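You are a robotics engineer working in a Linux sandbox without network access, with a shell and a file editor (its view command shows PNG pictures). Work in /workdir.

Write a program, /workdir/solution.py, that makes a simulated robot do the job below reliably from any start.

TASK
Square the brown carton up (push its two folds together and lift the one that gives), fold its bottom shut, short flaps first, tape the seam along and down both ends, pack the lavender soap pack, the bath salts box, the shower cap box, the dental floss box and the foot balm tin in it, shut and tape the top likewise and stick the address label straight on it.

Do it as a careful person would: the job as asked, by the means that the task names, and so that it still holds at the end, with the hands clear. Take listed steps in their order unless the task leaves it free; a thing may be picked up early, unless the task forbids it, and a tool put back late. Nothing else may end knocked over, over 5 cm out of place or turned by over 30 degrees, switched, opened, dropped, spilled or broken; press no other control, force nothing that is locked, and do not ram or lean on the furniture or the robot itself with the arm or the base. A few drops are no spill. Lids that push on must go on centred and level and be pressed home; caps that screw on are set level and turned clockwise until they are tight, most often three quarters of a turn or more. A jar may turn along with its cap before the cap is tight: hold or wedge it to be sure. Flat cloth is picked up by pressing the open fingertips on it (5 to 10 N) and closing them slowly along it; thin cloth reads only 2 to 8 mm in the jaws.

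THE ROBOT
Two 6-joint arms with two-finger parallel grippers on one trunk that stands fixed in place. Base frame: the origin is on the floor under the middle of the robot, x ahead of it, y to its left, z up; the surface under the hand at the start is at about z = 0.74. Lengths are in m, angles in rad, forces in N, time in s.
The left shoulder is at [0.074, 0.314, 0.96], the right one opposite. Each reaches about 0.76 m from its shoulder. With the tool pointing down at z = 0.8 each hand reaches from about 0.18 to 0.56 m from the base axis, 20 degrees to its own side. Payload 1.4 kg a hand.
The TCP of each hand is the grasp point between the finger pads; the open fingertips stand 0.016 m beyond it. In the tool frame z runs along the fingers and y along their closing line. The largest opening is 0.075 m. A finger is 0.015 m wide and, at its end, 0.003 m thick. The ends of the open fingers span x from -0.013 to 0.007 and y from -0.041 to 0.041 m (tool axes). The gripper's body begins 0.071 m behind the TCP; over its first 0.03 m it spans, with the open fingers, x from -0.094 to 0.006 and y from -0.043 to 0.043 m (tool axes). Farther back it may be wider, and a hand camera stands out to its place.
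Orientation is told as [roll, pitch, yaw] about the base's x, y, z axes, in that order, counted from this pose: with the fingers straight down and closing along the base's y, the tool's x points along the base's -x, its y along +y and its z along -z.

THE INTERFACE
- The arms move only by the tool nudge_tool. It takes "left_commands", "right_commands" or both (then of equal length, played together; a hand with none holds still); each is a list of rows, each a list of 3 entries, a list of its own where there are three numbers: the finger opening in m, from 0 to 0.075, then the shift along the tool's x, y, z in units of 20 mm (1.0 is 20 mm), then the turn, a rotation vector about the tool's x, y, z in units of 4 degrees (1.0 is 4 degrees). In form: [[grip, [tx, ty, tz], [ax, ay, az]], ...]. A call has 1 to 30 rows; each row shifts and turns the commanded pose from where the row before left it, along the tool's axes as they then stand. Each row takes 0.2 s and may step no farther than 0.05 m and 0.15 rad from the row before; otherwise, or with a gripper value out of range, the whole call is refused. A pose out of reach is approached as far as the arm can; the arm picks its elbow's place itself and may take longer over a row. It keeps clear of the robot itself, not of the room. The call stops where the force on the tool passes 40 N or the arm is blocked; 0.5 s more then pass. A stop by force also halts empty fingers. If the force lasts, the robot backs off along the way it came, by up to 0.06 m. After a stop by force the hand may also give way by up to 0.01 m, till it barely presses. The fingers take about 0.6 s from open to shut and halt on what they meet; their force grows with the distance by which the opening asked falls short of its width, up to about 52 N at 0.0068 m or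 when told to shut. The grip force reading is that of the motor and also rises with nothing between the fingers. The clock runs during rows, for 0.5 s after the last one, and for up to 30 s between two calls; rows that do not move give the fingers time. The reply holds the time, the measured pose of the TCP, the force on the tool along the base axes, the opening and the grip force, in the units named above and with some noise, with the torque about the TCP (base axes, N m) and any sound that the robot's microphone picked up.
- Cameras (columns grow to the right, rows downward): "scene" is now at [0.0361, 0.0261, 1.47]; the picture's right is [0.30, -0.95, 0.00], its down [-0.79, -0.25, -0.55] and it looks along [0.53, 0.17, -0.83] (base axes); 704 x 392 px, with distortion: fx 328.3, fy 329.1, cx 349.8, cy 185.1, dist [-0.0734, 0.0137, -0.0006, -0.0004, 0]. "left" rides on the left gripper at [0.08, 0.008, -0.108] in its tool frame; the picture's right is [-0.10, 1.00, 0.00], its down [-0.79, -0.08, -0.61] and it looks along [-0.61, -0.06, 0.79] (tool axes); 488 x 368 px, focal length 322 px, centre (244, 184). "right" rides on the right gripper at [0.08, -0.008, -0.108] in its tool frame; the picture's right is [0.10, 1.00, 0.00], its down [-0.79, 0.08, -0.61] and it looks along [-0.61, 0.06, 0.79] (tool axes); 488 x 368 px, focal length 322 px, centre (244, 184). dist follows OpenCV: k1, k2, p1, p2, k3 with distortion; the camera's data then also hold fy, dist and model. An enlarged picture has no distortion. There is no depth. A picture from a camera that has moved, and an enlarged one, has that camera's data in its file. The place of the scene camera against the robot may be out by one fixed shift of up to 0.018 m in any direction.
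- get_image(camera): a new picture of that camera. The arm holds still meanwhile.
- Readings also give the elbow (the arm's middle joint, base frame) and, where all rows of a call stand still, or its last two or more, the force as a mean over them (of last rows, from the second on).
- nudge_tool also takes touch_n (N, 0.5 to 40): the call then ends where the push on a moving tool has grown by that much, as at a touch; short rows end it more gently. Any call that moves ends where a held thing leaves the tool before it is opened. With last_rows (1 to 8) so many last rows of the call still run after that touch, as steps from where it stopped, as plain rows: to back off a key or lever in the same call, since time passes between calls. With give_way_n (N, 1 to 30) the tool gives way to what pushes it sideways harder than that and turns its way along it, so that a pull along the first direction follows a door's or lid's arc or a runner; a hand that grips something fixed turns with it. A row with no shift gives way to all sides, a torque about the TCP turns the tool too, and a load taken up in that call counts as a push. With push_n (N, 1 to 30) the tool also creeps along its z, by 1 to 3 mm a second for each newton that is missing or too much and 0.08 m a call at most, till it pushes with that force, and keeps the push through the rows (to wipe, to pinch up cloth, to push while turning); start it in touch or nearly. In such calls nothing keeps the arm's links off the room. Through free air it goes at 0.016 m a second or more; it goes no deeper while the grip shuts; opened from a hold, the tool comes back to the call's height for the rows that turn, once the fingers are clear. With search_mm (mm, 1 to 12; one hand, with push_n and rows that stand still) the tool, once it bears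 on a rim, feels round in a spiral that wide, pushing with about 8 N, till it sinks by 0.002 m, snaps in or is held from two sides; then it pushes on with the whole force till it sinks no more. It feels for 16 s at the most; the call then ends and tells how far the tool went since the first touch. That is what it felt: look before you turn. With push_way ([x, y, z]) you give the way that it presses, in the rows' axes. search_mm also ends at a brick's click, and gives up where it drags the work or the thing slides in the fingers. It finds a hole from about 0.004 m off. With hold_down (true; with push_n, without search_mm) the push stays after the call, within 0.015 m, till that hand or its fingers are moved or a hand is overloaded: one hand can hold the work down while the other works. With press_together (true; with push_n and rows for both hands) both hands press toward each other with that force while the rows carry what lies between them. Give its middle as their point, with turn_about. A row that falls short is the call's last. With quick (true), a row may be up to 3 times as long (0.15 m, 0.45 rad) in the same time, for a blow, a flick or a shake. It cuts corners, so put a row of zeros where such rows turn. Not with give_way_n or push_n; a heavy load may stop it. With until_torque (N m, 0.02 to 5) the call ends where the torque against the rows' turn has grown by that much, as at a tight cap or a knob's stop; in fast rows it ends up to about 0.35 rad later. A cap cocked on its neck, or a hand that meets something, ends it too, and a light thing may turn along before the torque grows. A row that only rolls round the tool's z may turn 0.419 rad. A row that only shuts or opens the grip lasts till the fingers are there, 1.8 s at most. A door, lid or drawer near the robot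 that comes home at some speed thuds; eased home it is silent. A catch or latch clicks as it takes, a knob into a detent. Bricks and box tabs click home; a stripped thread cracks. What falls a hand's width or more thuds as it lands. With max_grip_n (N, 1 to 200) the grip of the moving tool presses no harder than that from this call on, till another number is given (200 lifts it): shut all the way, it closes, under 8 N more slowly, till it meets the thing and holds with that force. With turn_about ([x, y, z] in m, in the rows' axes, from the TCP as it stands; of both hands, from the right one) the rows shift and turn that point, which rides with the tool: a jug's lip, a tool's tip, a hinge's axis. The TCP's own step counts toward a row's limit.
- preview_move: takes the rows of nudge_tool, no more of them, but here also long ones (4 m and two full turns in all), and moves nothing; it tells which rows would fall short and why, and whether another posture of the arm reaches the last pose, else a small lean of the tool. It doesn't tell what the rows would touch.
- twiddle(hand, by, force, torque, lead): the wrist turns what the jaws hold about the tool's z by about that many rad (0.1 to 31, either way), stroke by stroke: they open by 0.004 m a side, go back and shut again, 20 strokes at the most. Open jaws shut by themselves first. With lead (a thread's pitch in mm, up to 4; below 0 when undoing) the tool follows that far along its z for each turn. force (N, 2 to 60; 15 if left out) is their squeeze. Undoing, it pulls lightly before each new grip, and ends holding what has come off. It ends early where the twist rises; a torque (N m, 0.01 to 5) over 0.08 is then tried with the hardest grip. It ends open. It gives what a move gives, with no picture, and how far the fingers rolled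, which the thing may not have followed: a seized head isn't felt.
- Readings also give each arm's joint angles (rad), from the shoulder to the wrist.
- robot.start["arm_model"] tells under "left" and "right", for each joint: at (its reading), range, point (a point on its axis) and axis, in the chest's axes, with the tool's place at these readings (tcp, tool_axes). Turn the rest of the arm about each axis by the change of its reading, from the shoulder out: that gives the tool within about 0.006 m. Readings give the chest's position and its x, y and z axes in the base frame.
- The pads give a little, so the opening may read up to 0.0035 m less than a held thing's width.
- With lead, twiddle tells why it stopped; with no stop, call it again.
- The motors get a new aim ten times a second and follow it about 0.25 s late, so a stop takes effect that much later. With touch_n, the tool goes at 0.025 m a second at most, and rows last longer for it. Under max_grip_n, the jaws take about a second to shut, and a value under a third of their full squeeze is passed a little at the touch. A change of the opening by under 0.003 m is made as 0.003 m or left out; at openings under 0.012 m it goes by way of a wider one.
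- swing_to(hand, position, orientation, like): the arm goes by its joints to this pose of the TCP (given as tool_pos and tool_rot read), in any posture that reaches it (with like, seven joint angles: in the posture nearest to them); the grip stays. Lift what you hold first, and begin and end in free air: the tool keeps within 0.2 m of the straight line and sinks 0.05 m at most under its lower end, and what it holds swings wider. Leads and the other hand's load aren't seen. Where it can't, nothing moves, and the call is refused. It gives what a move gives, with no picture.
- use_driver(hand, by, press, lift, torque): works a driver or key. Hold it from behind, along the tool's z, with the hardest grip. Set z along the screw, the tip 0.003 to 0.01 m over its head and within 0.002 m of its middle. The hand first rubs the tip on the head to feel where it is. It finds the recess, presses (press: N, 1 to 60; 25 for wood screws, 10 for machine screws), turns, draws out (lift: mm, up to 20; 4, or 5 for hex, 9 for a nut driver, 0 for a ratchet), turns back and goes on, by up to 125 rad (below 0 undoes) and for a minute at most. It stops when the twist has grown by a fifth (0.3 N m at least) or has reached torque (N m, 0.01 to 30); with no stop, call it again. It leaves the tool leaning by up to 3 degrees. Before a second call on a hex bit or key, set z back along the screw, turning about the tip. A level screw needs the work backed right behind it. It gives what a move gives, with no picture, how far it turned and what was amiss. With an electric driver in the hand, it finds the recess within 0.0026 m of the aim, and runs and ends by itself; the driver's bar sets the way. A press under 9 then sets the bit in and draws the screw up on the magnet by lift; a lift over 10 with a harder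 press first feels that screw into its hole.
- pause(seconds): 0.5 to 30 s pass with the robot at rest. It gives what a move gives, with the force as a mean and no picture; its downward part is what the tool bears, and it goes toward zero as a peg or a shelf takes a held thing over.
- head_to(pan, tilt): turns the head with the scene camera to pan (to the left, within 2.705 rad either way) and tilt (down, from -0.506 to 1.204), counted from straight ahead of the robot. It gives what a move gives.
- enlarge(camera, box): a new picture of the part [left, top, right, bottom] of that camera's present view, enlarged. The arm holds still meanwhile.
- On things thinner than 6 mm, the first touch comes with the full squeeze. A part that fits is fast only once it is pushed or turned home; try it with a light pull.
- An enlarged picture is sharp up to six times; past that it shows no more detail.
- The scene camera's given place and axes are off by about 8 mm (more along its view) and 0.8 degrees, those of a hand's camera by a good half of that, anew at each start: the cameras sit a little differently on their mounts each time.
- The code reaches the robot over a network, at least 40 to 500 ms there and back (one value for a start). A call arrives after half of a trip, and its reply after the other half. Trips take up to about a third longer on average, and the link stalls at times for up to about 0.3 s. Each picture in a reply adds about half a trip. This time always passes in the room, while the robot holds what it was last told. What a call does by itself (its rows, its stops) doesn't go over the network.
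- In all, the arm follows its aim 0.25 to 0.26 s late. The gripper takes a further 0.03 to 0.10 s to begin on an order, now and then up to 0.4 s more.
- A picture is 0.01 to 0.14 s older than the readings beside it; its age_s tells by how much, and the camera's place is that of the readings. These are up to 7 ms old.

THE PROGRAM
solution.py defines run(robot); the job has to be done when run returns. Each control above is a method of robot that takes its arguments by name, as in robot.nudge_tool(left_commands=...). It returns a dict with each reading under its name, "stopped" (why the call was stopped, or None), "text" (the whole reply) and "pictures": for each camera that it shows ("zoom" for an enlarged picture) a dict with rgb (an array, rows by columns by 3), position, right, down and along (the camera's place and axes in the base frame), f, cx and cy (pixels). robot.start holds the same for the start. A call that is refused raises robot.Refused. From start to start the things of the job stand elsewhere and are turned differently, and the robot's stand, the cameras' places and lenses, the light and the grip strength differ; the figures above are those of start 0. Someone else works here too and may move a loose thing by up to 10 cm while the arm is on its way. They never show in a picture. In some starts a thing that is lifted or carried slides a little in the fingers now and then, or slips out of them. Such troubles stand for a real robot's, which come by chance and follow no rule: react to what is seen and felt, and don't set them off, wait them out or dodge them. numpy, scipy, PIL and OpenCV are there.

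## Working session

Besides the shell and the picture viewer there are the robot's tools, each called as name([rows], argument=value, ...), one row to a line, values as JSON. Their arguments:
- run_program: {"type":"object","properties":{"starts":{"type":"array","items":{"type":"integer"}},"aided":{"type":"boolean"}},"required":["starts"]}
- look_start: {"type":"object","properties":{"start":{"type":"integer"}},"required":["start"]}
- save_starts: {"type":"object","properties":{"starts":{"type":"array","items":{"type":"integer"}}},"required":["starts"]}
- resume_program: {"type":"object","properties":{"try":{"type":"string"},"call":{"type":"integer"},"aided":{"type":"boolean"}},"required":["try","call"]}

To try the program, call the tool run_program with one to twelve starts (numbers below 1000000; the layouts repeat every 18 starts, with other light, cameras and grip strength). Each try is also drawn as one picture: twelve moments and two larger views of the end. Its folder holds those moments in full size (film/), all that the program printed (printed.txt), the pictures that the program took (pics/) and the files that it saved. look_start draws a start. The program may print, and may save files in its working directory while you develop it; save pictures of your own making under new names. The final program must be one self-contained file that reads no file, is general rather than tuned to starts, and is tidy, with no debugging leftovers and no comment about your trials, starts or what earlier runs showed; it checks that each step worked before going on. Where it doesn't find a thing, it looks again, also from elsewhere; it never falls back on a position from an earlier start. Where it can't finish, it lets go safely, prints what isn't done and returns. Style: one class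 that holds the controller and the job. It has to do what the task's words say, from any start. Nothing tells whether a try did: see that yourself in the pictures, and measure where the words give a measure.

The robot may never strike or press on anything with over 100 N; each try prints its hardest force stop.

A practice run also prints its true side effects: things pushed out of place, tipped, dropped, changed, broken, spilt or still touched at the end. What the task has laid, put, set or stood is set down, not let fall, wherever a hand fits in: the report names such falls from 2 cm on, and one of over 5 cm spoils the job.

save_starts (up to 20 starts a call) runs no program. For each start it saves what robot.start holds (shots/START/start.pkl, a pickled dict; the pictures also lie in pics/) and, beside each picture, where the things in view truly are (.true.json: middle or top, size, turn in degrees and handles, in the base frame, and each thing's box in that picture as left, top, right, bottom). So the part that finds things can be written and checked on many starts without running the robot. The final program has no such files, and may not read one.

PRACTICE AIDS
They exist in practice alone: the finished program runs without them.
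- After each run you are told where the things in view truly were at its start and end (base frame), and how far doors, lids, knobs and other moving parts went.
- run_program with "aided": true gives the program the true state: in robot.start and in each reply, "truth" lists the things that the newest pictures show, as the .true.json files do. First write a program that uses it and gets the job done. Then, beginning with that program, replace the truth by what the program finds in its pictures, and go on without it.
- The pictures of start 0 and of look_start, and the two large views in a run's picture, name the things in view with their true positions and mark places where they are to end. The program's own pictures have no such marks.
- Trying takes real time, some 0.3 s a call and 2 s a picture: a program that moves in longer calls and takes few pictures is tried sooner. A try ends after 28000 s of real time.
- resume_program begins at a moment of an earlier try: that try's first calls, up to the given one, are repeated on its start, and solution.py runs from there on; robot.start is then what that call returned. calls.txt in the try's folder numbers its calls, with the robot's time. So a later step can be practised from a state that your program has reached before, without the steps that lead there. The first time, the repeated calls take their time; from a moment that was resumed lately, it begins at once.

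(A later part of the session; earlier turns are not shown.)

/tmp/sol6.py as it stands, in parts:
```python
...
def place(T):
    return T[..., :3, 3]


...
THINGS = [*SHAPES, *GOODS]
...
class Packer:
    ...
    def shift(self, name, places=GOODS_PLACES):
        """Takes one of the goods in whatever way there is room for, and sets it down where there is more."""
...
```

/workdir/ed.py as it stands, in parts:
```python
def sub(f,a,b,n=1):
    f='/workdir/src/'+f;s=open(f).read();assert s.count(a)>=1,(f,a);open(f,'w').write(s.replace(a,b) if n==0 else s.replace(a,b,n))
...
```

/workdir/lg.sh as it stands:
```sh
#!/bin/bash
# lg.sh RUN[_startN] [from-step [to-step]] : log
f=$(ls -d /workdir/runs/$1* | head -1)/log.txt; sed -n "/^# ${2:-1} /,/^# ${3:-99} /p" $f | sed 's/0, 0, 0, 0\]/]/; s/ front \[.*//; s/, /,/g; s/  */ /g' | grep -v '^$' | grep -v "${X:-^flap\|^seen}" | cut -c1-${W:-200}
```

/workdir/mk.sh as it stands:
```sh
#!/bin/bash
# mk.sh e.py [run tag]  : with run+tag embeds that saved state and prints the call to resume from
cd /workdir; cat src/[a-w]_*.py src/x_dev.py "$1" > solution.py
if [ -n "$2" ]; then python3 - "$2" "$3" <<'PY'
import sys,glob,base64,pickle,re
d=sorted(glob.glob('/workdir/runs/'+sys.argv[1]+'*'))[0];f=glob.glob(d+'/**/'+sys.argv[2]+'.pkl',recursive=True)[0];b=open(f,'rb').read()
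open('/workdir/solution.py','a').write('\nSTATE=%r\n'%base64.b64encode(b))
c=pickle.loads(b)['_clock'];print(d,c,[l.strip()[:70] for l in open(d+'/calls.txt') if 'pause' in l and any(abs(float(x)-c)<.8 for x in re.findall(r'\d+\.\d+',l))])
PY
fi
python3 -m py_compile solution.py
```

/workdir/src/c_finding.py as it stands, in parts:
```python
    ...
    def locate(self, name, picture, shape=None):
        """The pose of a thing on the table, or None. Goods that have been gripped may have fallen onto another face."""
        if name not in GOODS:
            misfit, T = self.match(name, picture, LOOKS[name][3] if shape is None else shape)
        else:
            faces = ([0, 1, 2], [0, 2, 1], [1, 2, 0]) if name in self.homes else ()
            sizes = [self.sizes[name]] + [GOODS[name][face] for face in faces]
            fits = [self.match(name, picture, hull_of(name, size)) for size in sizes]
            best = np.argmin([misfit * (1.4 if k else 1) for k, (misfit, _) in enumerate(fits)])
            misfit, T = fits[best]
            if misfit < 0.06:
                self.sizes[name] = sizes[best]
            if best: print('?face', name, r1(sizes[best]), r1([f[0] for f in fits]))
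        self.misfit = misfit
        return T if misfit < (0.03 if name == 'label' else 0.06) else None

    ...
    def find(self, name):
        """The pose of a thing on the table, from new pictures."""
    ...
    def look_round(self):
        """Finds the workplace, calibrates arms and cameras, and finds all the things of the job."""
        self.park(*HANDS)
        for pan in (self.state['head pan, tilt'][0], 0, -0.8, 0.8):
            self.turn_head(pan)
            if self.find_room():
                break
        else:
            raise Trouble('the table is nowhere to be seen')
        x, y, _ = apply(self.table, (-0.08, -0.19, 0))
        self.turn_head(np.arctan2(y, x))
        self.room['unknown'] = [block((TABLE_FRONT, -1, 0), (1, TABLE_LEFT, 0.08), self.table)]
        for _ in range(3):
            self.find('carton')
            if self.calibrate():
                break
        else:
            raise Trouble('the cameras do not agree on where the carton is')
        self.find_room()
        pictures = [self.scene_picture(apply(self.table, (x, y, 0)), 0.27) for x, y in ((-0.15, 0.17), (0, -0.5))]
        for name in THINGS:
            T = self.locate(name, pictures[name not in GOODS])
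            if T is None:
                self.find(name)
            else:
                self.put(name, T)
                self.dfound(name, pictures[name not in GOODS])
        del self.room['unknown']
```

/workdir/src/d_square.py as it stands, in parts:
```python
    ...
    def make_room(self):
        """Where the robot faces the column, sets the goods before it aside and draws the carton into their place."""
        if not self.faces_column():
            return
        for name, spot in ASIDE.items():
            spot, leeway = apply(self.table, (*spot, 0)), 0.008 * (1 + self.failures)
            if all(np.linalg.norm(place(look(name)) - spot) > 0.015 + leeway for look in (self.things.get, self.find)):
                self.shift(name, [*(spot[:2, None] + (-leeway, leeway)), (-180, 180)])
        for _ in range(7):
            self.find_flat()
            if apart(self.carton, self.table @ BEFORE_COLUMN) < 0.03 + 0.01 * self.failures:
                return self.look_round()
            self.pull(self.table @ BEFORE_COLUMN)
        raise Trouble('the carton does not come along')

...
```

```bash
cd /workdir && cat > /tmp/p.py <<'EOF'
from ed import sub
sub('d_square.py','< 0.03 + 0.01 * self.failures:','< 0.045 + 0.01 * self.failures:')
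sub('d_square.py','''            if all(np.linalg.norm(place(look(name)) - spot) > 0.015 + leeway for look in (self.things.get, self.find)):
                self.shift(''','''            if np.linalg.norm(place(self.things[name]) - spot) > 0.015 + leeway:
                self.find(name)
                self.shift(''')
sub('c_finding.py','misfit * (1.4 if k else 1) for k','1.4 * misfit + 0.01 if k else misfit for k')
sub('c_finding.py','''        for name in THINGS:
            T = self.locate(name, pictures''','''        for name in (name for name in THINGS if name not in self.homes):
            T = self.locate(name, pictures''')
sub('c_finding.py','and finds all the things of the job.','and finds the things that it has not laid down itself.')
EOF
PYTHONPATH=. python3 /tmp/p.py; ./mk.sh e.py; awk 'length>120' src/[a-w]_*.py | grep -v "print(" | head
```

```text
(no output)
```

run_program(starts=[6,114,132,42], aided=true)

```text
start 6: the program ran to its end; ended at 1777 s after 856 calls; force stops 0; side effects: none; picture: runs/143_start6/film.png
truly, at the start (base frame, m): lavender soap pack middle [0.339, -0.041, 0.754], turned 102.0 degrees; brown carton inside top [0.209, -0.213, 0.818], turned -140.0 degrees; bath salts box middle [0.385, -0.117, 0.759], turned -140.0 degrees; shower cap box middle [0.449, -0.18, 0.751], turned -132.0 degrees; dental floss box middle [0.518, -0.11, 0.75], turned 18.0 degrees; foot balm tin middle [0.419, 0.04, 0.752], turned -81.0 degrees; address label middle [0.251, -0.619, 0.815], turned -135.0 degrees; brown carton left top flap middle [0.32, -0.289, 0.748], turned to 0.0 degrees (shut 90.0, open 0.0); brown carton left wall middle [0.265, -0.224, 0.748], turned to 2.0 degrees (shut 90.0, open 0.0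); brown carton front top flap middle [0.295, -0.315, 0.742], turned to 0.0 degrees (shut 90.0, open 0.0); brown carton left bottom flap middle [0.21, -0.159, 0.748], turned to 0.0 degrees (shut 90.0, open 0.0); brown carton back top flap middle [0.181, -0.412, 0.751], turned to 0.0 degrees (shut 90.0, open 0.0); brown carton front bottom flap middle [0.18, -0.179, 0.742], turned to 0.0 degrees (shut 90.0, open 0.0); brown carton back wall middle [0.124, -0.344, 0.751], turned to 178.0 degrees (shut 90.0, open 0.0); label feeder middle [0.269, -0.637, 0.777], turned -135.0 degrees
truly, at the end (base frame, m): brown carton middle [0.316, -0.135, 0.792], turned 48.0 degrees; brown carton inside top [0.373, -0.186, 0.748], turned 48.0 degrees; address label middle [0.394, -0.204, 0.845], turned -43.0 degrees; brown carton left top flap middle [0.323, -0.242, 0.839], turned to 90.0 degrees (shut 90.0, open 0.0); brown carton left wall middle [0.297, -0.27, 0.792], turned to 90.6 degrees (shut 90.0, open 0.0); brown carton back top flap middle [0.401, -0.213, 0.843], turned to 90.3 degrees (shut 90.0, open 0.0); brown carton front top flap middle [0.344, -0.16, 0.843], turned to 90.2 degrees (shut 90.0, open 0.0); label feeder middle [0.269, -0.637, 0.777], turned -135.0 degrees; brown carton back wall middle [0.429, -0.239, 0.792], turned to 89.4 degrees (shut 90.0, open 0.0); brown carton right top flap middle [0.421, -0.132, 0.839], turned to 90.0 degrees (shut 90.0, open 0.0); blue tape gun middle [-0.014, -0.595, 0.769], turned -36.0 degrees; brown carton right wall middle [0.448, -0.104, 0.792], turned to 90.6 degrees (shut 90.0, open 0.0); carton leaflet middle [0.43, -0.784, 0.873], turned -135.0 degrees
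truly, parts that move: brown carton left top flap turns from 90 (shut) to 0 (open) degrees: 0 at the start, -22.5 to 134.2 on the way, 90 at the end; brown carton left wall turns from 90 (shut) to 0 (open) degrees: 2 at the start, 2 to 135 on the way, 90.6 at the end; brown carton front top flap turns from 90 (shut) to 0 (open) degrees: 0 at the start, -3.3 to 90.3 on the way, 90.2 at the end; brown carton left bottom flap turns from 90 (shut) to 0 (open) degrees: 0 at the start, -0.2 to 154.7 on the way, 89.7 at the end; brown carton back top flap turns from 90 (shut) to 0 (open) degrees: 0 at the start, -1.2 to 90.3 on the way, 90.3 at the end; brown carton front bottom flap turns from 90 (shut) to 0 (open) degrees: 0 at the start, -11 to 90.5 on the way, 90 at the end; brown carton back wall turns from 90 (shut) to 0 (open) degrees: 178 at the start, 45 to 178 on the way, 89.4 at the end; brown carton back bottom flap turns from 90 (shut) to 0 (open) degrees: 0 at the start, -88.6 to 90.4 on the way, 90 at the end
The carton is packed, taped and labelled.

start 114: the program ran to its end; ended at 2098 s after 897 calls; force stops 0; side effects: none; picture: runs/143_start114/film.png
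truly, at the start (base frame, m): lavender soap pack middle [0.339, -0.041, 0.754], turned 102.0 degrees; brown carton inside top [0.209, -0.213, 0.818], turned -140.0 degrees; bath salts box middle [0.385, -0.117, 0.759], turned -140.0 degrees; shower cap box middle [0.449, -0.18, 0.751], turned -132.0 degrees; dental floss box middle [0.518, -0.11, 0.75], turned 18.0 degrees; foot balm tin middle [0.419, 0.04, 0.752], turned -81.0 degrees; address label middle [0.251, -0.619, 0.815], turned -135.0 degrees; brown carton left top flap middle [0.32, -0.289, 0.748], turned to 0.0 degrees (shut 90.0, open 0.0); brown carton left wall middle [0.265, -0.224, 0.748], turned to 2.0 degrees (shut 90.0, open 0.0); brown carton front top flap middle [0.295, -0.315, 0.742], turned to 0.0 degrees (shut 90.0, open 0.0); brown carton left bottom flap middle [0.21, -0.159, 0.748], turned to 0.0 degrees (shut 90.0, open 0.0); brown carton back top flap middle [0.181, -0.412, 0.751], turned to 0.0 degrees (shut 90.0, open 0.0); brown carton back wall middle [0.124, -0.344, 0.751], turned to 178.0 degrees (shut 90.0, open 0.0); brown carton front bottom flap middle [0.18, -0.179, 0.742], turned to 0.0 degrees (shut 90.0, open 0.0); label feeder middle [0.269, -0.637, 0.777], turned -135.0 degrees
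truly, at the end (base frame, m): brown carton middle [0.435, -0.157, 0.792], turned -73.0 degrees; address label middle [0.354, -0.283, 0.843], turned 25.0 degrees; brown carton right top flap middle [0.383, -0.25, 0.839], turned to 89.9 degrees (shut 90.0, open 0.0); brown carton right wall middle [0.394, -0.286, 0.792], turned to 90.5 degrees (shut 90.0, open 0.0); brown carton back top flap middle [0.324, -0.19, 0.843], turned to 90.2 degrees (shut 90.0, open 0.0); brown carton back wall middle [0.287, -0.201, 0.792], turned to 89.5 degrees (shut 90.0, open 0.0); label feeder middle [0.269, -0.637, 0.777], turned -135.0 degrees; brown carton front top flap middle [0.398, -0.169, 0.843], turned to 90.2 degrees (shut 90.0, open 0.0); brown carton left top flap middle [0.339, -0.109, 0.839], turned to 89.9 degrees (shut 90.0, open 0.0); blue tape gun middle [-0.031, -0.579, 0.769], turned -37.0 degrees; brown carton left wall middle [0.328, -0.072, 0.792], turned to 90.5 degrees (shut 90.0, open 0.0); carton leaflet middle [0.43, -0.784, 0.873], turned -135.0 degrees
truly, parts that move: brown carton left top flap turns from 90 (shut) to 0 (open) degrees: 0 at the start, -20.3 to 134.3 on the way, 89.9 at the end; brown carton left wall turns from 90 (shut) to 0 (open) degrees: 2 at the start, 2 to 135 on the way, 90.5 at the end; brown carton front top flap turns from 90 (shut) to 0 (open) degrees: 0 at the start, -3.5 to 90.3 on the way, 90.2 at the end; brown carton left bottom flap turns from 90 (shut) to 0 (open) degrees: 0 at the start, -0.1 to 152.7 on the way, 89.7 at the end; brown carton back top flap turns from 90 (shut) to 0 (open) degrees: 0 at the start, -0.8 to 90.3 on the way, 90.2 at the end; brown carton back wall turns from 90 (shut) to 0 (open) degrees: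 178 at the start, 45 to 178 on the way, 89.5 at the end; brown carton front bottom flap turns from 90 (shut) to 0 (open) degrees: 0 at the start, -8.1 to 90.4 on the way, 90 at the end; brown carton back bottom flap turns from 90 (shut) to 0 (open) degrees: 0 at the start, -87 to 90.4 on the way, 90 at the end
? step 15  the arm was stopped: stopped in row 6 (right hand): the held thing left the tool; the commanded pose is now the measured one crease:1890 follow:840 play:830
The carton is packed, taped and labelled.

start 132: the program ran to its end; ended at 2069 s after 974 calls; force stops 0; side effects: none; picture: runs/143_start132/film.png
truly, at the start (base frame, m): lavender soap pack middle [0.339, -0.041, 0.754], turned 102.0 degrees; brown carton inside top [0.209, -0.213, 0.818], turned -140.0 degrees; bath salts box middle [0.385, -0.117, 0.759], turned -140.0 degrees; shower cap box middle [0.449, -0.18, 0.751], turned -132.0 degrees; dental floss box middle [0.518, -0.11, 0.75], turned 18.0 degrees; foot balm tin middle [0.419, 0.04, 0.752], turned -81.0 degrees; address label middle [0.251, -0.619, 0.815], turned -135.0 degrees; brown carton left top flap middle [0.32, -0.289, 0.748], turned to 0.0 degrees (shut 90.0, open 0.0); brown carton left wall middle [0.265, -0.224, 0.748], turned to 2.0 degrees (shut 90.0, open 0.0); brown carton front top flap middle [0.295, -0.315, 0.742], turned to 0.0 degrees (shut 90.0, open 0.0); brown carton left bottom flap middle [0.21, -0.159, 0.748], turned to 0.0 degrees (shut 90.0, open 0.0); brown carton front bottom flap middle [0.18, -0.179, 0.742], turned to 0.0 degrees (shut 90.0, open 0.0); brown carton back top flap middle [0.181, -0.412, 0.751], turned to 0.0 degrees (shut 90.0, open 0.0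); brown carton back wall middle [0.124, -0.344, 0.751], turned to 178.0 degrees (shut 90.0, open 0.0); label feeder middle [0.269, -0.637, 0.777], turned -135.0 degrees
truly, at the end (base frame, m): brown carton middle [0.273, -0.171, 0.792], turned 55.0 degrees; address label middle [0.363, -0.233, 0.845], turned -35.0 degrees; brown carton left top flap middle [0.294, -0.276, 0.839], turned to 90.0 degrees (shut 90.0, open 0.0); brown carton left wall middle [0.272, -0.307, 0.792], turned to 90.6 degrees (shut 90.0, open 0.0); brown carton back top flap middle [0.367, -0.238, 0.843], turned to 90.3 degrees (shut 90.0, open 0.0); brown carton front top flap middle [0.304, -0.193, 0.843], turned to 90.2 degrees (shut 90.0, open 0.0); brown carton back wall middle [0.398, -0.26, 0.792], turned to 89.4 degrees (shut 90.0, open 0.0); label feeder middle [0.269, -0.637, 0.777], turned -135.0 degrees; brown carton right top flap middle [0.377, -0.155, 0.839], turned to 90.0 degrees (shut 90.0, open 0.0); brown carton right wall middle [0.399, -0.124, 0.792], turned to 90.6 degrees (shut 90.0, open 0.0); blue tape gun middle [-0.028, -0.579, 0.769], turned -35.0 degrees; carton leaflet middle [0.43, -0.784, 0.873], turned -135.0 degrees
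truly, parts that move: brown carton left top flap turns from 90 (shut) to 0 (open) degrees: 0 at the start, -21.3 to 134.2 on the way, 90 at the end; brown carton left wall turns from 90 (shut) to 0 (open) degrees: 2 at the start, 2 to 135 on the way, 90.6 at the end; brown carton front top flap turns from 90 (shut) to 0 (open) degrees: 0 at the start, -2.5 to 90.3 on the way, 90.2 at the end; brown carton left bottom flap turns from 90 (shut) to 0 (open) degrees: 0 at the start, 0 to 155.7 on the way, 89.7 at the end; brown carton front bottom flap turns from 90 (shut) to 0 (open) degrees: 0 at the start, -4.1 to 90.4 on the way, 90 at the end; brown carton back top flap turns from 90 (shut) to 0 (open) degrees: 0 at the start, -1.9 to 90.3 on the way, 90.3 at the end; brown carton back wall turns from 90 (shut) to 0 (open) degrees: 178 at the start, 45 to 178 on the way, 89.4 at the end; brown carton back bottom flap turns from 90 (shut) to 0 (open) degrees: 0 at the start, -86.9 to 90.4 on the way, 90 at the end
? step 1  the carton does not come along make_room:1577
? step 12  the dental floss box is not between the fingers pack:2782 shift:2727 take:2296 check_grip:2311
The carton is packed, taped and labelled.

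start 42: the program ran to its end; ended at 2152 s after 958 calls; force stops 0; side effects: none; picture: runs/143_start42/film.png
truly, at the start (base frame, m): lavender soap pack middle [0.339, -0.041, 0.754], turned 102.0 degrees; brown carton inside top [0.209, -0.213, 0.818], turned -140.0 degrees; bath salts box middle [0.385, -0.117, 0.759], turned -140.0 degrees; shower cap box middle [0.449, -0.18, 0.751], turned -132.0 degrees; dental floss box middle [0.518, -0.11, 0.75], turned 18.0 degrees; foot balm tin middle [0.419, 0.04, 0.752], turned -81.0 degrees; address label middle [0.251, -0.619, 0.815], turned -135.0 degrees; brown carton front top flap middle [0.295, -0.315, 0.742], turned to 0.0 degrees (shut 90.0, open 0.0); brown carton left top flap middle [0.32, -0.289, 0.748], turned to 0.0 degrees (shut 90.0, open 0.0); brown carton back top flap middle [0.181, -0.412, 0.751], turned to 0.0 degrees (shut 90.0, open 0.0); brown carton left wall middle [0.265, -0.224, 0.748], turned to 2.0 degrees (shut 90.0, open 0.0); brown carton back wall middle [0.124, -0.344, 0.751], turned to 178.0 degrees (shut 90.0, open 0.0); brown carton front bottom flap middle [0.181, -0.179, 0.742], turned to 0.0 degrees (shut 90.0, open 0.0); brown carton left bottom flap middle [0.21, -0.159, 0.748], turned to 0.0 degrees (shut 90.0, open 0.0); label feeder middle [0.27, -0.637, 0.777], turned -135.0 degrees; blue tape gun middle [-0.026, -0.576, 0.769], turned -35.0 degrees
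truly, at the end (base frame, m): brown carton middle [0.377, -0.277, 0.792], turned -137.0 degrees; address label middle [0.35, -0.239, 0.845], turned -48.0 degrees; brown carton right top flap middle [0.272, -0.271, 0.839], turned to 90.0 degrees (shut 90.0, open 0.0); brown carton right wall middle [0.243, -0.296, 0.792], turned to 90.7 degrees (shut 90.0, open 0.0); brown carton front top flap middle [0.351, -0.249, 0.843], turned to 90.3 degrees (shut 90.0, open 0.0); brown carton back top flap middle [0.3, -0.191, 0.843], turned to 90.3 degrees (shut 90.0, open 0.0); brown carton left top flap middle [0.379, -0.17, 0.839], turned to 90.0 degrees (shut 90.0, open 0.0); label feeder middle [0.27, -0.637, 0.777], turned -135.0 degrees; brown carton back wall middle [0.274, -0.163, 0.792], turned to 89.3 degrees (shut 90.0, open 0.0); brown carton left wall middle [0.407, -0.144, 0.792], turned to 90.7 degrees (shut 90.0, open 0.0); blue tape gun middle [-0.031, -0.581, 0.769], turned -35.0 degrees; carton leaflet middle [0.431, -0.784, 0.873], turned -135.0 degrees
truly, parts that move: brown carton front top flap turns from 90 (shut) to 0 (open) degrees: 0 at the start, -2 to 90.3 on the way, 90.3 at the end; brown carton left top flap turns from 90 (shut) to 0 (open) degrees: 0 at the start, -18.8 to 134.1 on the way, 90 at the end; brown carton back top flap turns from 90 (shut) to 0 (open) degrees: 0 at the start, -2.9 to 90.3 on the way, 90.3 at the end; brown carton left wall turns from 90 (shut) to 0 (open) degrees: 2 at the start, 2 to 135 on the way, 90.7 at the end; brown carton back wall turns from 90 (shut) to 0 (open) degrees: 178 at the start, 45 to 178 on the way, 89.3 at the end; brown carton front bottom flap turns from 90 (shut) to 0 (open) degrees: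 0 at the start, -8 to 90.4 on the way, 90 at the end; brown carton left bottom flap turns from 90 (shut) to 0 (open) degrees: 0 at the start, -0.1 to 154.1 on the way, 89.7 at the end; brown carton back bottom flap turns from 90 (shut) to 0 (open) degrees: 0 at the start, -87.3 to 90.4 on the way, 90 at the end
?face lavender soap pack [50, 28, 75] [1000, 1000, 1000, 437]
?face lavender soap pack [50, 28, 75] [1000, 1000, 1000, 443]
?face lavender soap pack [50, 28, 75] [1000, 1000, 1000, 443]
?face lavender soap pack [50, 28, 75] [1000, 1000, 1000, 438]
The carton is packed, taped and labelled.
```

```bash
cd /workdir; cat src/h_label.py; for r in 143_start114 139_start96; do W=200 X='^seen\|^\[ \|^!ripple' ./lg.sh $r 18 21 | grep -v 'MOVED \(lav\|bath\|show\|dent\|foot\)'; done
```

```text
    # ---------------------------------------------------------------- the address label

    def labelling_rate(self, carton, azimuth, side, picking, laying, turn):
        box = [block((-0.114, -0.079, -0.1), (0.114, 0.079, 0), seam_of(carton))]
        grip = raised(self.things['label'], FEEDER_TOP) @ label_grip(azimuth, side, picking, 0, 0.0002 * picking)
        way = label_place(carton, turn, azimuth) @ label_grip(azimuth, side, laying, vec(-0.03, 0), vec(0.11, 0.01))
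        options = dict(opening=0.026, other=False, more=box)
        room = np.min([self.rate('right', grip @ moved(0, 0, vec(0, -0.02, -0.045)), ('label',), **options),
                       self.rate('right', grip, **options) + 0.004,
                       self.rate('right', joined(way, way[:, 1:] @ moved(0, 0, -0.044)), opening=0.008, other=False,
                                 more=box)], 0)
        return np.minimum(room, 0.012) - (2e-5 * np.abs(azimuth) + 1e-4 * (picking + laying - 30))[:, 0]

    def stick_label(self):
        """Peels the label off its feeder by the free end, lays it on the carton from the far end on, and presses it."""
        self.find('label')
        azimuth, side, picking, laying, turn = self.arrange(self.labelling_rate, LABELLING_RANGES, 0.004)
        for q in self.viewpoints('right', place(self.things['label']) + FEEDER_TOP * Z, 1):
            self.travel('right', forward('right', q))
            if not self.still_there('label', 'right'):
                raise Trouble('the label feeder has been moved')
        label, spot = raised(self.things['label'], FEEDER_TOP), label_place(self.carton, turn, azimuth)
        grip = label @ label_grip(azimuth, side, picking, 0, 0.0002 * picking)
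        self.travel('right', grip @ moved(0, 0, -0.045), 0.026)
        self.follow('right', grip @ moved(0, 0, np.linspace(-0.04, 0, 6)))
        for _ in range(3):
            self.grip('right', 0, max_grip_n=200)
            self.rep('shut', .09, C=label)
            if self.state['right_grip_width'] < 0.001:
                break
            self.grip('right', 0.026)
            self.move('right', pose(-0.005 * label[:3, 0]) @ self.aimed('right'))
        else:
            raise Trouble('the fingers catch the feeder')
        self.follow('right', label @ label_grip(azimuth, side, picking, vec(0.003, 0.008, 0.015, 0.02, 0.025, 0.03),
                                                vec(0.006, 0.015, 0.03, 0.05, 0.08, 0.12)))
        self.travel('right', spot @ label_grip(azimuth, side, laying, -0.03, 0.11))
        self.rep('over', .12, C=spot)
        for height in (0.085, 0.065, 0.045, 0.025, 0.011):
            back = np.sqrt(0.097 ** 2 - min(height, 0.08) ** 2) - 0.099
            self.move('right', spot @ label_grip(azimuth, side, laying, back, height), 0.004)
        self.move('right', self.aimed('right'), opening=0.008)
        self.move('right', self.aimed('right') @ moved(0, 0, -0.044), 0.003)
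        self.move('right', raised(self.aimed('right'), 0.04))
        self.park('right')
        self.things['label on carton'] = self.labelled()

    def labelled(self):
        """The label's frame on the carton, by the white patch there."""
        seam = seam_of(self.carton)
        picture = self.scene_picture(place(seam), 0.16)
        points = vec(np.arange(-0.11, 0.11, 0.001)[:, None], np.arange(-0.075, 0.075, 0.001), 0)
        _, saturation, light = (sample(part, project(picture, apply(seam, points))) for part in colours(picture['rgb']))
        white = ((saturation < 0.25) & (light > np.median(light))).astype(np.uint8)
        white = cv2.morphologyEx(white, cv2.MORPH_OPEN, np.ones((3, 3))) > 0
        if white.sum() < 2500:
            raise Trouble('the label is not on the carton')
        (x, y), (length, width), turn = cv2.minAreaRect(points[white][:, :2].astype(np.float32))
        turn = wrap(turn + 90 * (length < width), 180)
        print('!labelled', r1([x, y, length, width]), round(turn), self.truth('address label'))
        return seam @ moved(x, y, 0) @ spun(Z, turn)

    def press_label(self):
        """Presses the label on with both fingertips, dab by dab from its middle outward."""
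        label = self.things['label on carton']

        def dab(along, tilt, turn):
            return label @ moved(along, 0, 0.001) @ spun(Z, 180 * (turn > 0)) @ leaning(0, tilt)

        def best(hand):
            def rating(tilt, turn):
                poses = raised(dab(vec(-0.05, 0.05, -0.05, 0.05), tilt, turn), vec(0, 0, 0.03, 0.03))
                return np.minimum(self.rate(hand, poses, push=-10 * Z, opening=0.04), 0.015) - 1e-4 * np.abs(tilt[:, 0])

            return *self.search(rating, [(-35, 35), (-1, 1)]), hand

        choice, rate, hand = max(map(best, HANDS), key=lambda option: option[1])
        print('!dab', hand, r1(choice, 1), r1([rate]))
        self.travel(hand, raised(dab(0, *choice), 0.03), 0.04)
        for along in sorted(np.linspace(-0.05, 0.05, 9), key=abs):
            self.follow(hand, raised(dab(along, *choice), vec(0.014, 0.004, 0, 0, 0, 0, 0, 0, 0, 0.014)),
                        push=np.outer(vec(0, 0, 0, 0.15, 0.4, 0.7, 1, 1, 0.3, 0), -10 * Z))
        self.move(hand, raised(dab(along, *choice), 0.03))
        self.park(hand)
        if abs(wrap(yaw_of(self.labelled()) - yaw_of(self.carton), 180)) > 8:
            raise Trouble('the label is not straight')
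# 18 laying the label on t=1988 cpu=277
found label r [232,-624,-46] [-19,-5,-1] 5
!here [-40.707 0.688 30. 26.836 0.541] [4]
found label r [229,-622,-45] [-22,-3,0] 6
!cmdgap [533,147,1] travel 1017
MOVED address label [1,-1,9,0,0] grip:843 stick_label:2856
shut l[-724,749,184]F[0,0,-2]w39.5 r[-48,11,14]F[2,-1,2]w0.2 C[452,-244,792]y-67t90 
MOVED address label [-35,31,82,0,46] stick_label:2864
MOVED brown carton [-16,85,0,-6,3] travel:1017 stick_label:2866
MOVED address label [155,309,-16,-154,81] travel:1017 stick_label:2866
MOVED address label [-27,14,35,-46,-86] travel:1017 stick_label:2866
over l[689,-184,155]F[0,0,-2]w39.5 r[-22,12,113]F[0,1,0]w0.2 C[435,-157,792]y-73t90 
!cmdgap [544,10,76] stick_label 2870
MOVED address label [-8,15,-25,0,0] stick_label:2870
MOVED address label [10,-17,-19,0,0] stick_label:2870
MOVED address label [4,-8,-11,-1,-14] stick_label:2870
MOVED address label [2,-4,-10,0,-12] stick_label:2870
MOVED address label [0,-2,-7,1,-12] stick_label:2870
MOVED address label [1,-1,-11,0,1] stick_label:2872
!labelled [-3,-29,111,78] 1 {'name': 'address label','centre': [0.354,-0.283,0.842],'size': [0.076,0.114,0.0],'yaw': 25.0,'tilt': 4,'foot_top_z': [0.838,0.847]}
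# 19 pressing the label t=2061 cpu=279
!dab right [-10,0] [14]
MOVED address label [0,0,1,0,-4] press_label:2910
!labelled [-2,-30,113,77] 1 {'name': 'address label','centre': [0.354,-0.283,0.843],'size': [0.076,0.114,0.0],'yaw': 25.0,'tilt': 0,'foot_top_z': [0.841,0.845]}
# 20 putting the tape gun back t=2097 cpu=279
found gun s [-44,-578,-38] 19
The carton is packed,taped and labelled.
# 18 laying the label on t=2014 cpu=312
found label r [230,-625,-46] [-21,-6,-1] 6
!here [-38.785 0.759 29.965 36.808 0.772] [5]
found label r [229,-625,-46] [-22,-6,-1] 9
!cmdgap [533,147,7] travel 1016
MOVED address label [2,-1,9,0,0] grip:843 stick_label:2851
shut l[-739,740,184]F[0,0,-1]w40.3 r[-47,11,13]F[1,-1,1]w0.2 C[326,-331,792]y116t90 
MOVED address label [-31,32,85,1,39] stick_label:2859
MOVED address label [163,272,-28,-168,127] travel:1016 stick_label:2861
MOVED address label [-39,16,37,-24,-119] travel:1016 stick_label:2861
over l[707,-221,155]F[0,0,-1]w40.3 r[-22,12,113]F[-1,1,0]w0.2 C[325,-329,792]y116t90 
MOVED address label [-8,15,-27,1,2] stick_label:2865
MOVED address label [7,-11,-10,-1,-11] stick_label:2865
MOVED address label [4,-8,-10,0,-13] stick_label:2865
MOVED address label [3,-4,-10,0,-15] stick_label:2865
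MOVED address label [2,-2,-4,1,-7] stick_label:2865
MOVED address label [1,-2,-5,0,-3] stick_label:2866
MOVED address label [0,-1,-7,0,0] stick_label:2867
!labelled [-5,-43,115,76] 8 {'name': 'address label','centre': [0.355,-0.313,0.845],'size': [0.076,0.114,0.0],'yaw': 35.0,'tilt': 0,'foot_top_z': [0.845,0.845]}
# 19 pressing the label t=2080 cpu=314
!dab right [0,0] [15]
!labelled [-5,-43,115,77] 8 {'name': 'address label','centre': [0.355,-0.313,0.845],'size': [0.076,0.114,0.0],'yaw': 35.0,'tilt': 0,'foot_top_z': [0.844,0.845]}
# 20 putting the tape gun back t=2114 cpu=314
found gun s [-37,-601,-40] 16
!carry [-0.062 20.091] [18]
found gun r [-43,-612,-40] [-22,-1,-1] 35
found gun s [-41,-555,-38] 19
The carton is packed,taped and labelled.
```

```bash
cd /workdir && grep -n "^def label_\|^LABEL\|^FEEDER" -A9 src/a_head.py | head -90; grep -h '^!labelled\|^!here.*' /dev/null; for f in runs/1[23]*_start*/log.txt runs/14*_start*/log.txt; do l=$(grep '!labelled' $f | tail -1 | cut -c1-50); [ -n "$l" ] && echo $f $l; done | sed 's#runs/##; s#/log.txt##; s/{.*//' | awk '{printf "%s %s %s %s | ", $1,$3,$4,$7; if(NR%4==0) print ""}'
```

```text
514:LABEL, LABEL_DEPTH, FEEDER_TOP = vec(0.114, 0.076), 0.014, 0.075
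515:FEEDER = [block((-0.034, -0.06, 0), (0.085, 0.06, FEEDER_TOP)), block((-0.057, -0.038, 0.07), (0, 0.038, FEEDER_TOP))]
516-# The hand's azimuth and side, the label's pitch as it is taken and as it is laid, and its turn on the carton.
517:LABELLING_RANGES = [(-80, 80), (-1, 1), (3, 30), (15, 50), (-1, 1)]
518-
519-
520:def label_place(carton, turn, azimuth):
521-    """Where the label goes: along the seam and mostly on the flap on the hand's side."""
522-    return seam_of(carton) @ spun(Z, 180 * (turn > 0)) @ moved(0, -0.028 * np.sign(azimuth), 0)
523-
524-
525:def label_grip(azimuth, side, pitch, back=0.0, height=0.0):
526-    """The tool at the label's free end, in the label's frame, with that end bent up by a pitch."""
527-    sine = np.sin(azimuth * DEG)
528-    tip = moved(-0.01 * np.abs(sine), -0.022 * sine, 0) @ leaning(azimuth, 90, 90 * np.sign(side)) @ moved(0.003, 0, 0)
529-    return moved(LABEL_DEPTH - LABEL[0] / 2 - back, 0, height) @ spun(Y, pitch) @ tip
530-
531-
532-# The workplace, in a frame at the column's corner on the table: x into the niche, y along the column's face.
533-TABLE_FRONT, TABLE_LEFT, TABLE_RIGHT, TABLE_BACK = -0.325, 0.41, -0.81, 0.245
534-FURNITURE = [block((0, 0, -0.1), (0.7, TABLE_LEFT, 1.5)), block((-0.012, -0.012, 0.3), (0.7, TABLE_LEFT, 1.5)),
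120_start67 [2, 30, 0 | 120_start70 [-5, -25, 1 | 120_start71 [5, -32, 0 | 120_start72 [-3, -28, 0 | 
120_start74 [2, -29, 1 | 120_start75 [-1, -27, 1 | 120_start77 [-8, -24, 1 | 120_start81 [-1, 31, -1 | 
120_start82 [3, -38, 0 | 125_start103 [-4, -31, 0 | 125_start104 [2, -30, 0 | 125_start105 [-10, -28, 1 | 
125_start107 [3, -35, 0 | 125_start91 [-2, -24, -1 | 125_start94 [-1, -25, 0 | 125_start97 [-2, 36, 0 | 
125_start98 [-4, -29, 0 | 131_start101 [-8, 38, -3 | 131_start102 [1, -27, 1 | 131_start107 [1, -33, 0 | 
131_start113 [-7, -27, 0 | 131_start118 [1, 22, 0 | 131_start121 [0, -31, 0 | 131_start124 [3, -30, 0 | 
131_start90 [-2, -30, 1 | 131_start93 [1, -27, 2 | 132_start110 [3, -25, 0 | 132_start115 [-2, -22, 0 | 
132_start117 [-1, -30, 1 | 132_start128 [-6, -12, -3 | 132_start129 [0, -30, 1 | 132_start130 [1, -30, 0 | 
132_start131 [-4, -26, 0 | 132_start133 [-1, -29, 0 | 132_start134 [-6, -28, 0 | 132_start135 [5, -24, -1 | 
132_start136 [9, 25, 1 | 138_start42 [-1, 31, 0 | 139_start24 [0, 31, -1 | 139_start60 [-6, 35, 0 | 
139_start78 [-2, 26, 0 | 139_start96 [-5, -43, 8 | 143_start114 [-2, -30, 1 | 143_start132 [-2, 33, 0 | 
143_start42 [4, -31, -1 | 143_start6 [-1, 28, 0 | 
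```

```bash
cd /workdir && cat src/h_label.py && grep -n "LABEL\|def label_place\|def label_grip" src/a_head.py
```

```text
    # ---------------------------------------------------------------- the address label

    def labelling_rate(self, carton, azimuth, side, picking, laying, turn):
        box = [block((-0.114, -0.079, -0.1), (0.114, 0.079, 0), seam_of(carton))]
        grip = raised(self.things['label'], FEEDER_TOP) @ label_grip(azimuth, side, picking, 0, 0.0002 * picking)
        way = label_place(carton, turn, azimuth) @ label_grip(azimuth, side, laying, vec(-0.03, 0), vec(0.11, 0.01))
        options = dict(opening=0.026, other=False, more=box)
        room = np.min([self.rate('right', grip @ moved(0, 0, vec(0, -0.02, -0.045)), ('label',), **options),
                       self.rate('right', grip, **options) + 0.004,
                       self.rate('right', joined(way, way[:, 1:] @ moved(0, 0, -0.044)), opening=0.008, other=False,
                                 more=box)], 0)
        return np.minimum(room, 0.012) - (2e-5 * np.abs(azimuth) + 1e-4 * (picking + laying - 30))[:, 0]

    def stick_label(self):
        """Peels the label off its feeder by the free end, lays it on the carton from the far end on, and presses it."""
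        self.find('label')
        azimuth, side, picking, laying, turn = self.arrange(self.labelling_rate, LABELLING_RANGES, 0.004)
        for q in self.viewpoints('right', place(self.things['label']) + FEEDER_TOP * Z, 1):
            self.travel('right', forward('right', q))
            if not self.still_there('label', 'right'):
                raise Trouble('the label feeder has been moved')
        label, spot = raised(self.things['label'], FEEDER_TOP), label_place(self.carton, turn, azimuth)
        grip = label @ label_grip(azimuth, side, picking, 0, 0.0002 * picking)
        self.travel('right', grip @ moved(0, 0, -0.045), 0.026)
        self.follow('right', grip @ moved(0, 0, np.linspace(-0.04, 0, 6)))
        for _ in range(3):
            self.grip('right', 0, max_grip_n=200)
            self.rep('shut', .09, C=label)
            if self.state['right_grip_width'] < 0.001:
                break
            self.grip('right', 0.026)
            self.move('right', pose(-0.005 * label[:3, 0]) @ self.aimed('right'))
        else:
            raise Trouble('the fingers catch the feeder')
        self.follow('right', label @ label_grip(azimuth, side, picking, vec(0.003, 0.008, 0.015, 0.02, 0.025, 0.03),
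                                                vec(0.006, 0.015, 0.03, 0.05, 0.08, 0.12)))
        self.travel('right', spot @ label_grip(azimuth, side, laying, -0.03, 0.11))
        self.rep('over', .12, C=spot)
        for height in (0.085, 0.065, 0.045, 0.025, 0.011):
            back = np.sqrt(0.097 ** 2 - min(height, 0.08) ** 2) - 0.099
            self.move('right', spot @ label_grip(azimuth, side, laying, back, height), 0.004)
        self.move('right', self.aimed('right'), opening=0.008)
        self.move('right', self.aimed('right') @ moved(0, 0, -0.044), 0.003)
        self.move('right', raised(self.aimed('right'), 0.04))
        self.park('right')
        self.things['label on carton'] = self.labelled()

    def labelled(self):
        """The label's frame on the carton, by the white patch there."""
        seam = seam_of(self.carton)
        picture = self.scene_picture(place(seam), 0.16)
        points = vec(np.arange(-0.11, 0.11, 0.001)[:, None], np.arange(-0.075, 0.075, 0.001), 0)
        _, saturation, light = (sample(part, project(picture, apply(seam, points))) for part in colours(picture['rgb']))
        white = ((saturation < 0.25) & (light > np.median(light))).astype(np.uint8)
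        white = cv2.morphologyEx(white, cv2.MORPH_OPEN, np.ones((3, 3))) > 0
        if white.sum() < 2500:
            raise Trouble('the label is not on the carton')
        (x, y), (length, width), turn = cv2.minAreaRect(points[white][:, :2].astype(np.float32))
        turn = wrap(turn + 90 * (length < width), 180)
        print('!labelled', r1([x, y, length, width]), round(turn), self.truth('address label'))
        return seam @ moved(x, y, 0) @ spun(Z, turn)

    def press_label(self):
        """Presses the label on with both fingertips, dab by dab from its middle outward."""
        label = self.things['label on carton']

        def dab(along, tilt, turn):
            return label @ moved(along, 0, 0.001) @ spun(Z, 180 * (turn > 0)) @ leaning(0, tilt)

        def best(hand):
            def rating(tilt, turn):
                poses = raised(dab(vec(-0.05, 0.05, -0.05, 0.05), tilt, turn), vec(0, 0, 0.03, 0.03))
                return np.minimum(self.rate(hand, poses, push=-10 * Z, opening=0.04), 0.015) - 1e-4 * np.abs(tilt[:, 0])

            return *self.search(rating, [(-35, 35), (-1, 1)]), hand

        choice, rate, hand = max(map(best, HANDS), key=lambda option: option[1])
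        print('!dab', hand, r1(choice, 1), r1([rate]))
        self.travel(hand, raised(dab(0, *choice), 0.03), 0.04)
        for along in sorted(np.linspace(-0.05, 0.05, 9), key=abs):
            self.follow(hand, raised(dab(along, *choice), vec(0.014, 0.004, 0, 0, 0, 0, 0, 0, 0, 0.014)),
                        push=np.outer(vec(0, 0, 0, 0.15, 0.4, 0.7, 1, 1, 0.3, 0), -10 * Z))
        self.move(hand, raised(dab(along, *choice), 0.03))
        self.park(hand)
        if abs(wrap(yaw_of(self.labelled()) - yaw_of(self.carton), 180)) > 8:
            raise Trouble('the label is not straight')
514:LABEL, LABEL_DEPTH, FEEDER_TOP = vec(0.114, 0.076), 0.014, 0.075
517:LABELLING_RANGES = [(-80, 80), (-1, 1), (3, 30), (15, 50), (-1, 1)]
520:def label_place(carton, turn, azimuth):
525:def label_grip(azimuth, side, pitch, back=0.0, height=0.0):
529:    return moved(LABEL_DEPTH - LABEL[0] / 2 - back, 0, height) @ spun(Y, pitch) @ tip
568:         'label': (0, 180, (1.25, 1.6, 2.1, 2.7), box_points(vec(*LABEL, 0)) + FEEDER_TOP * Z),
```

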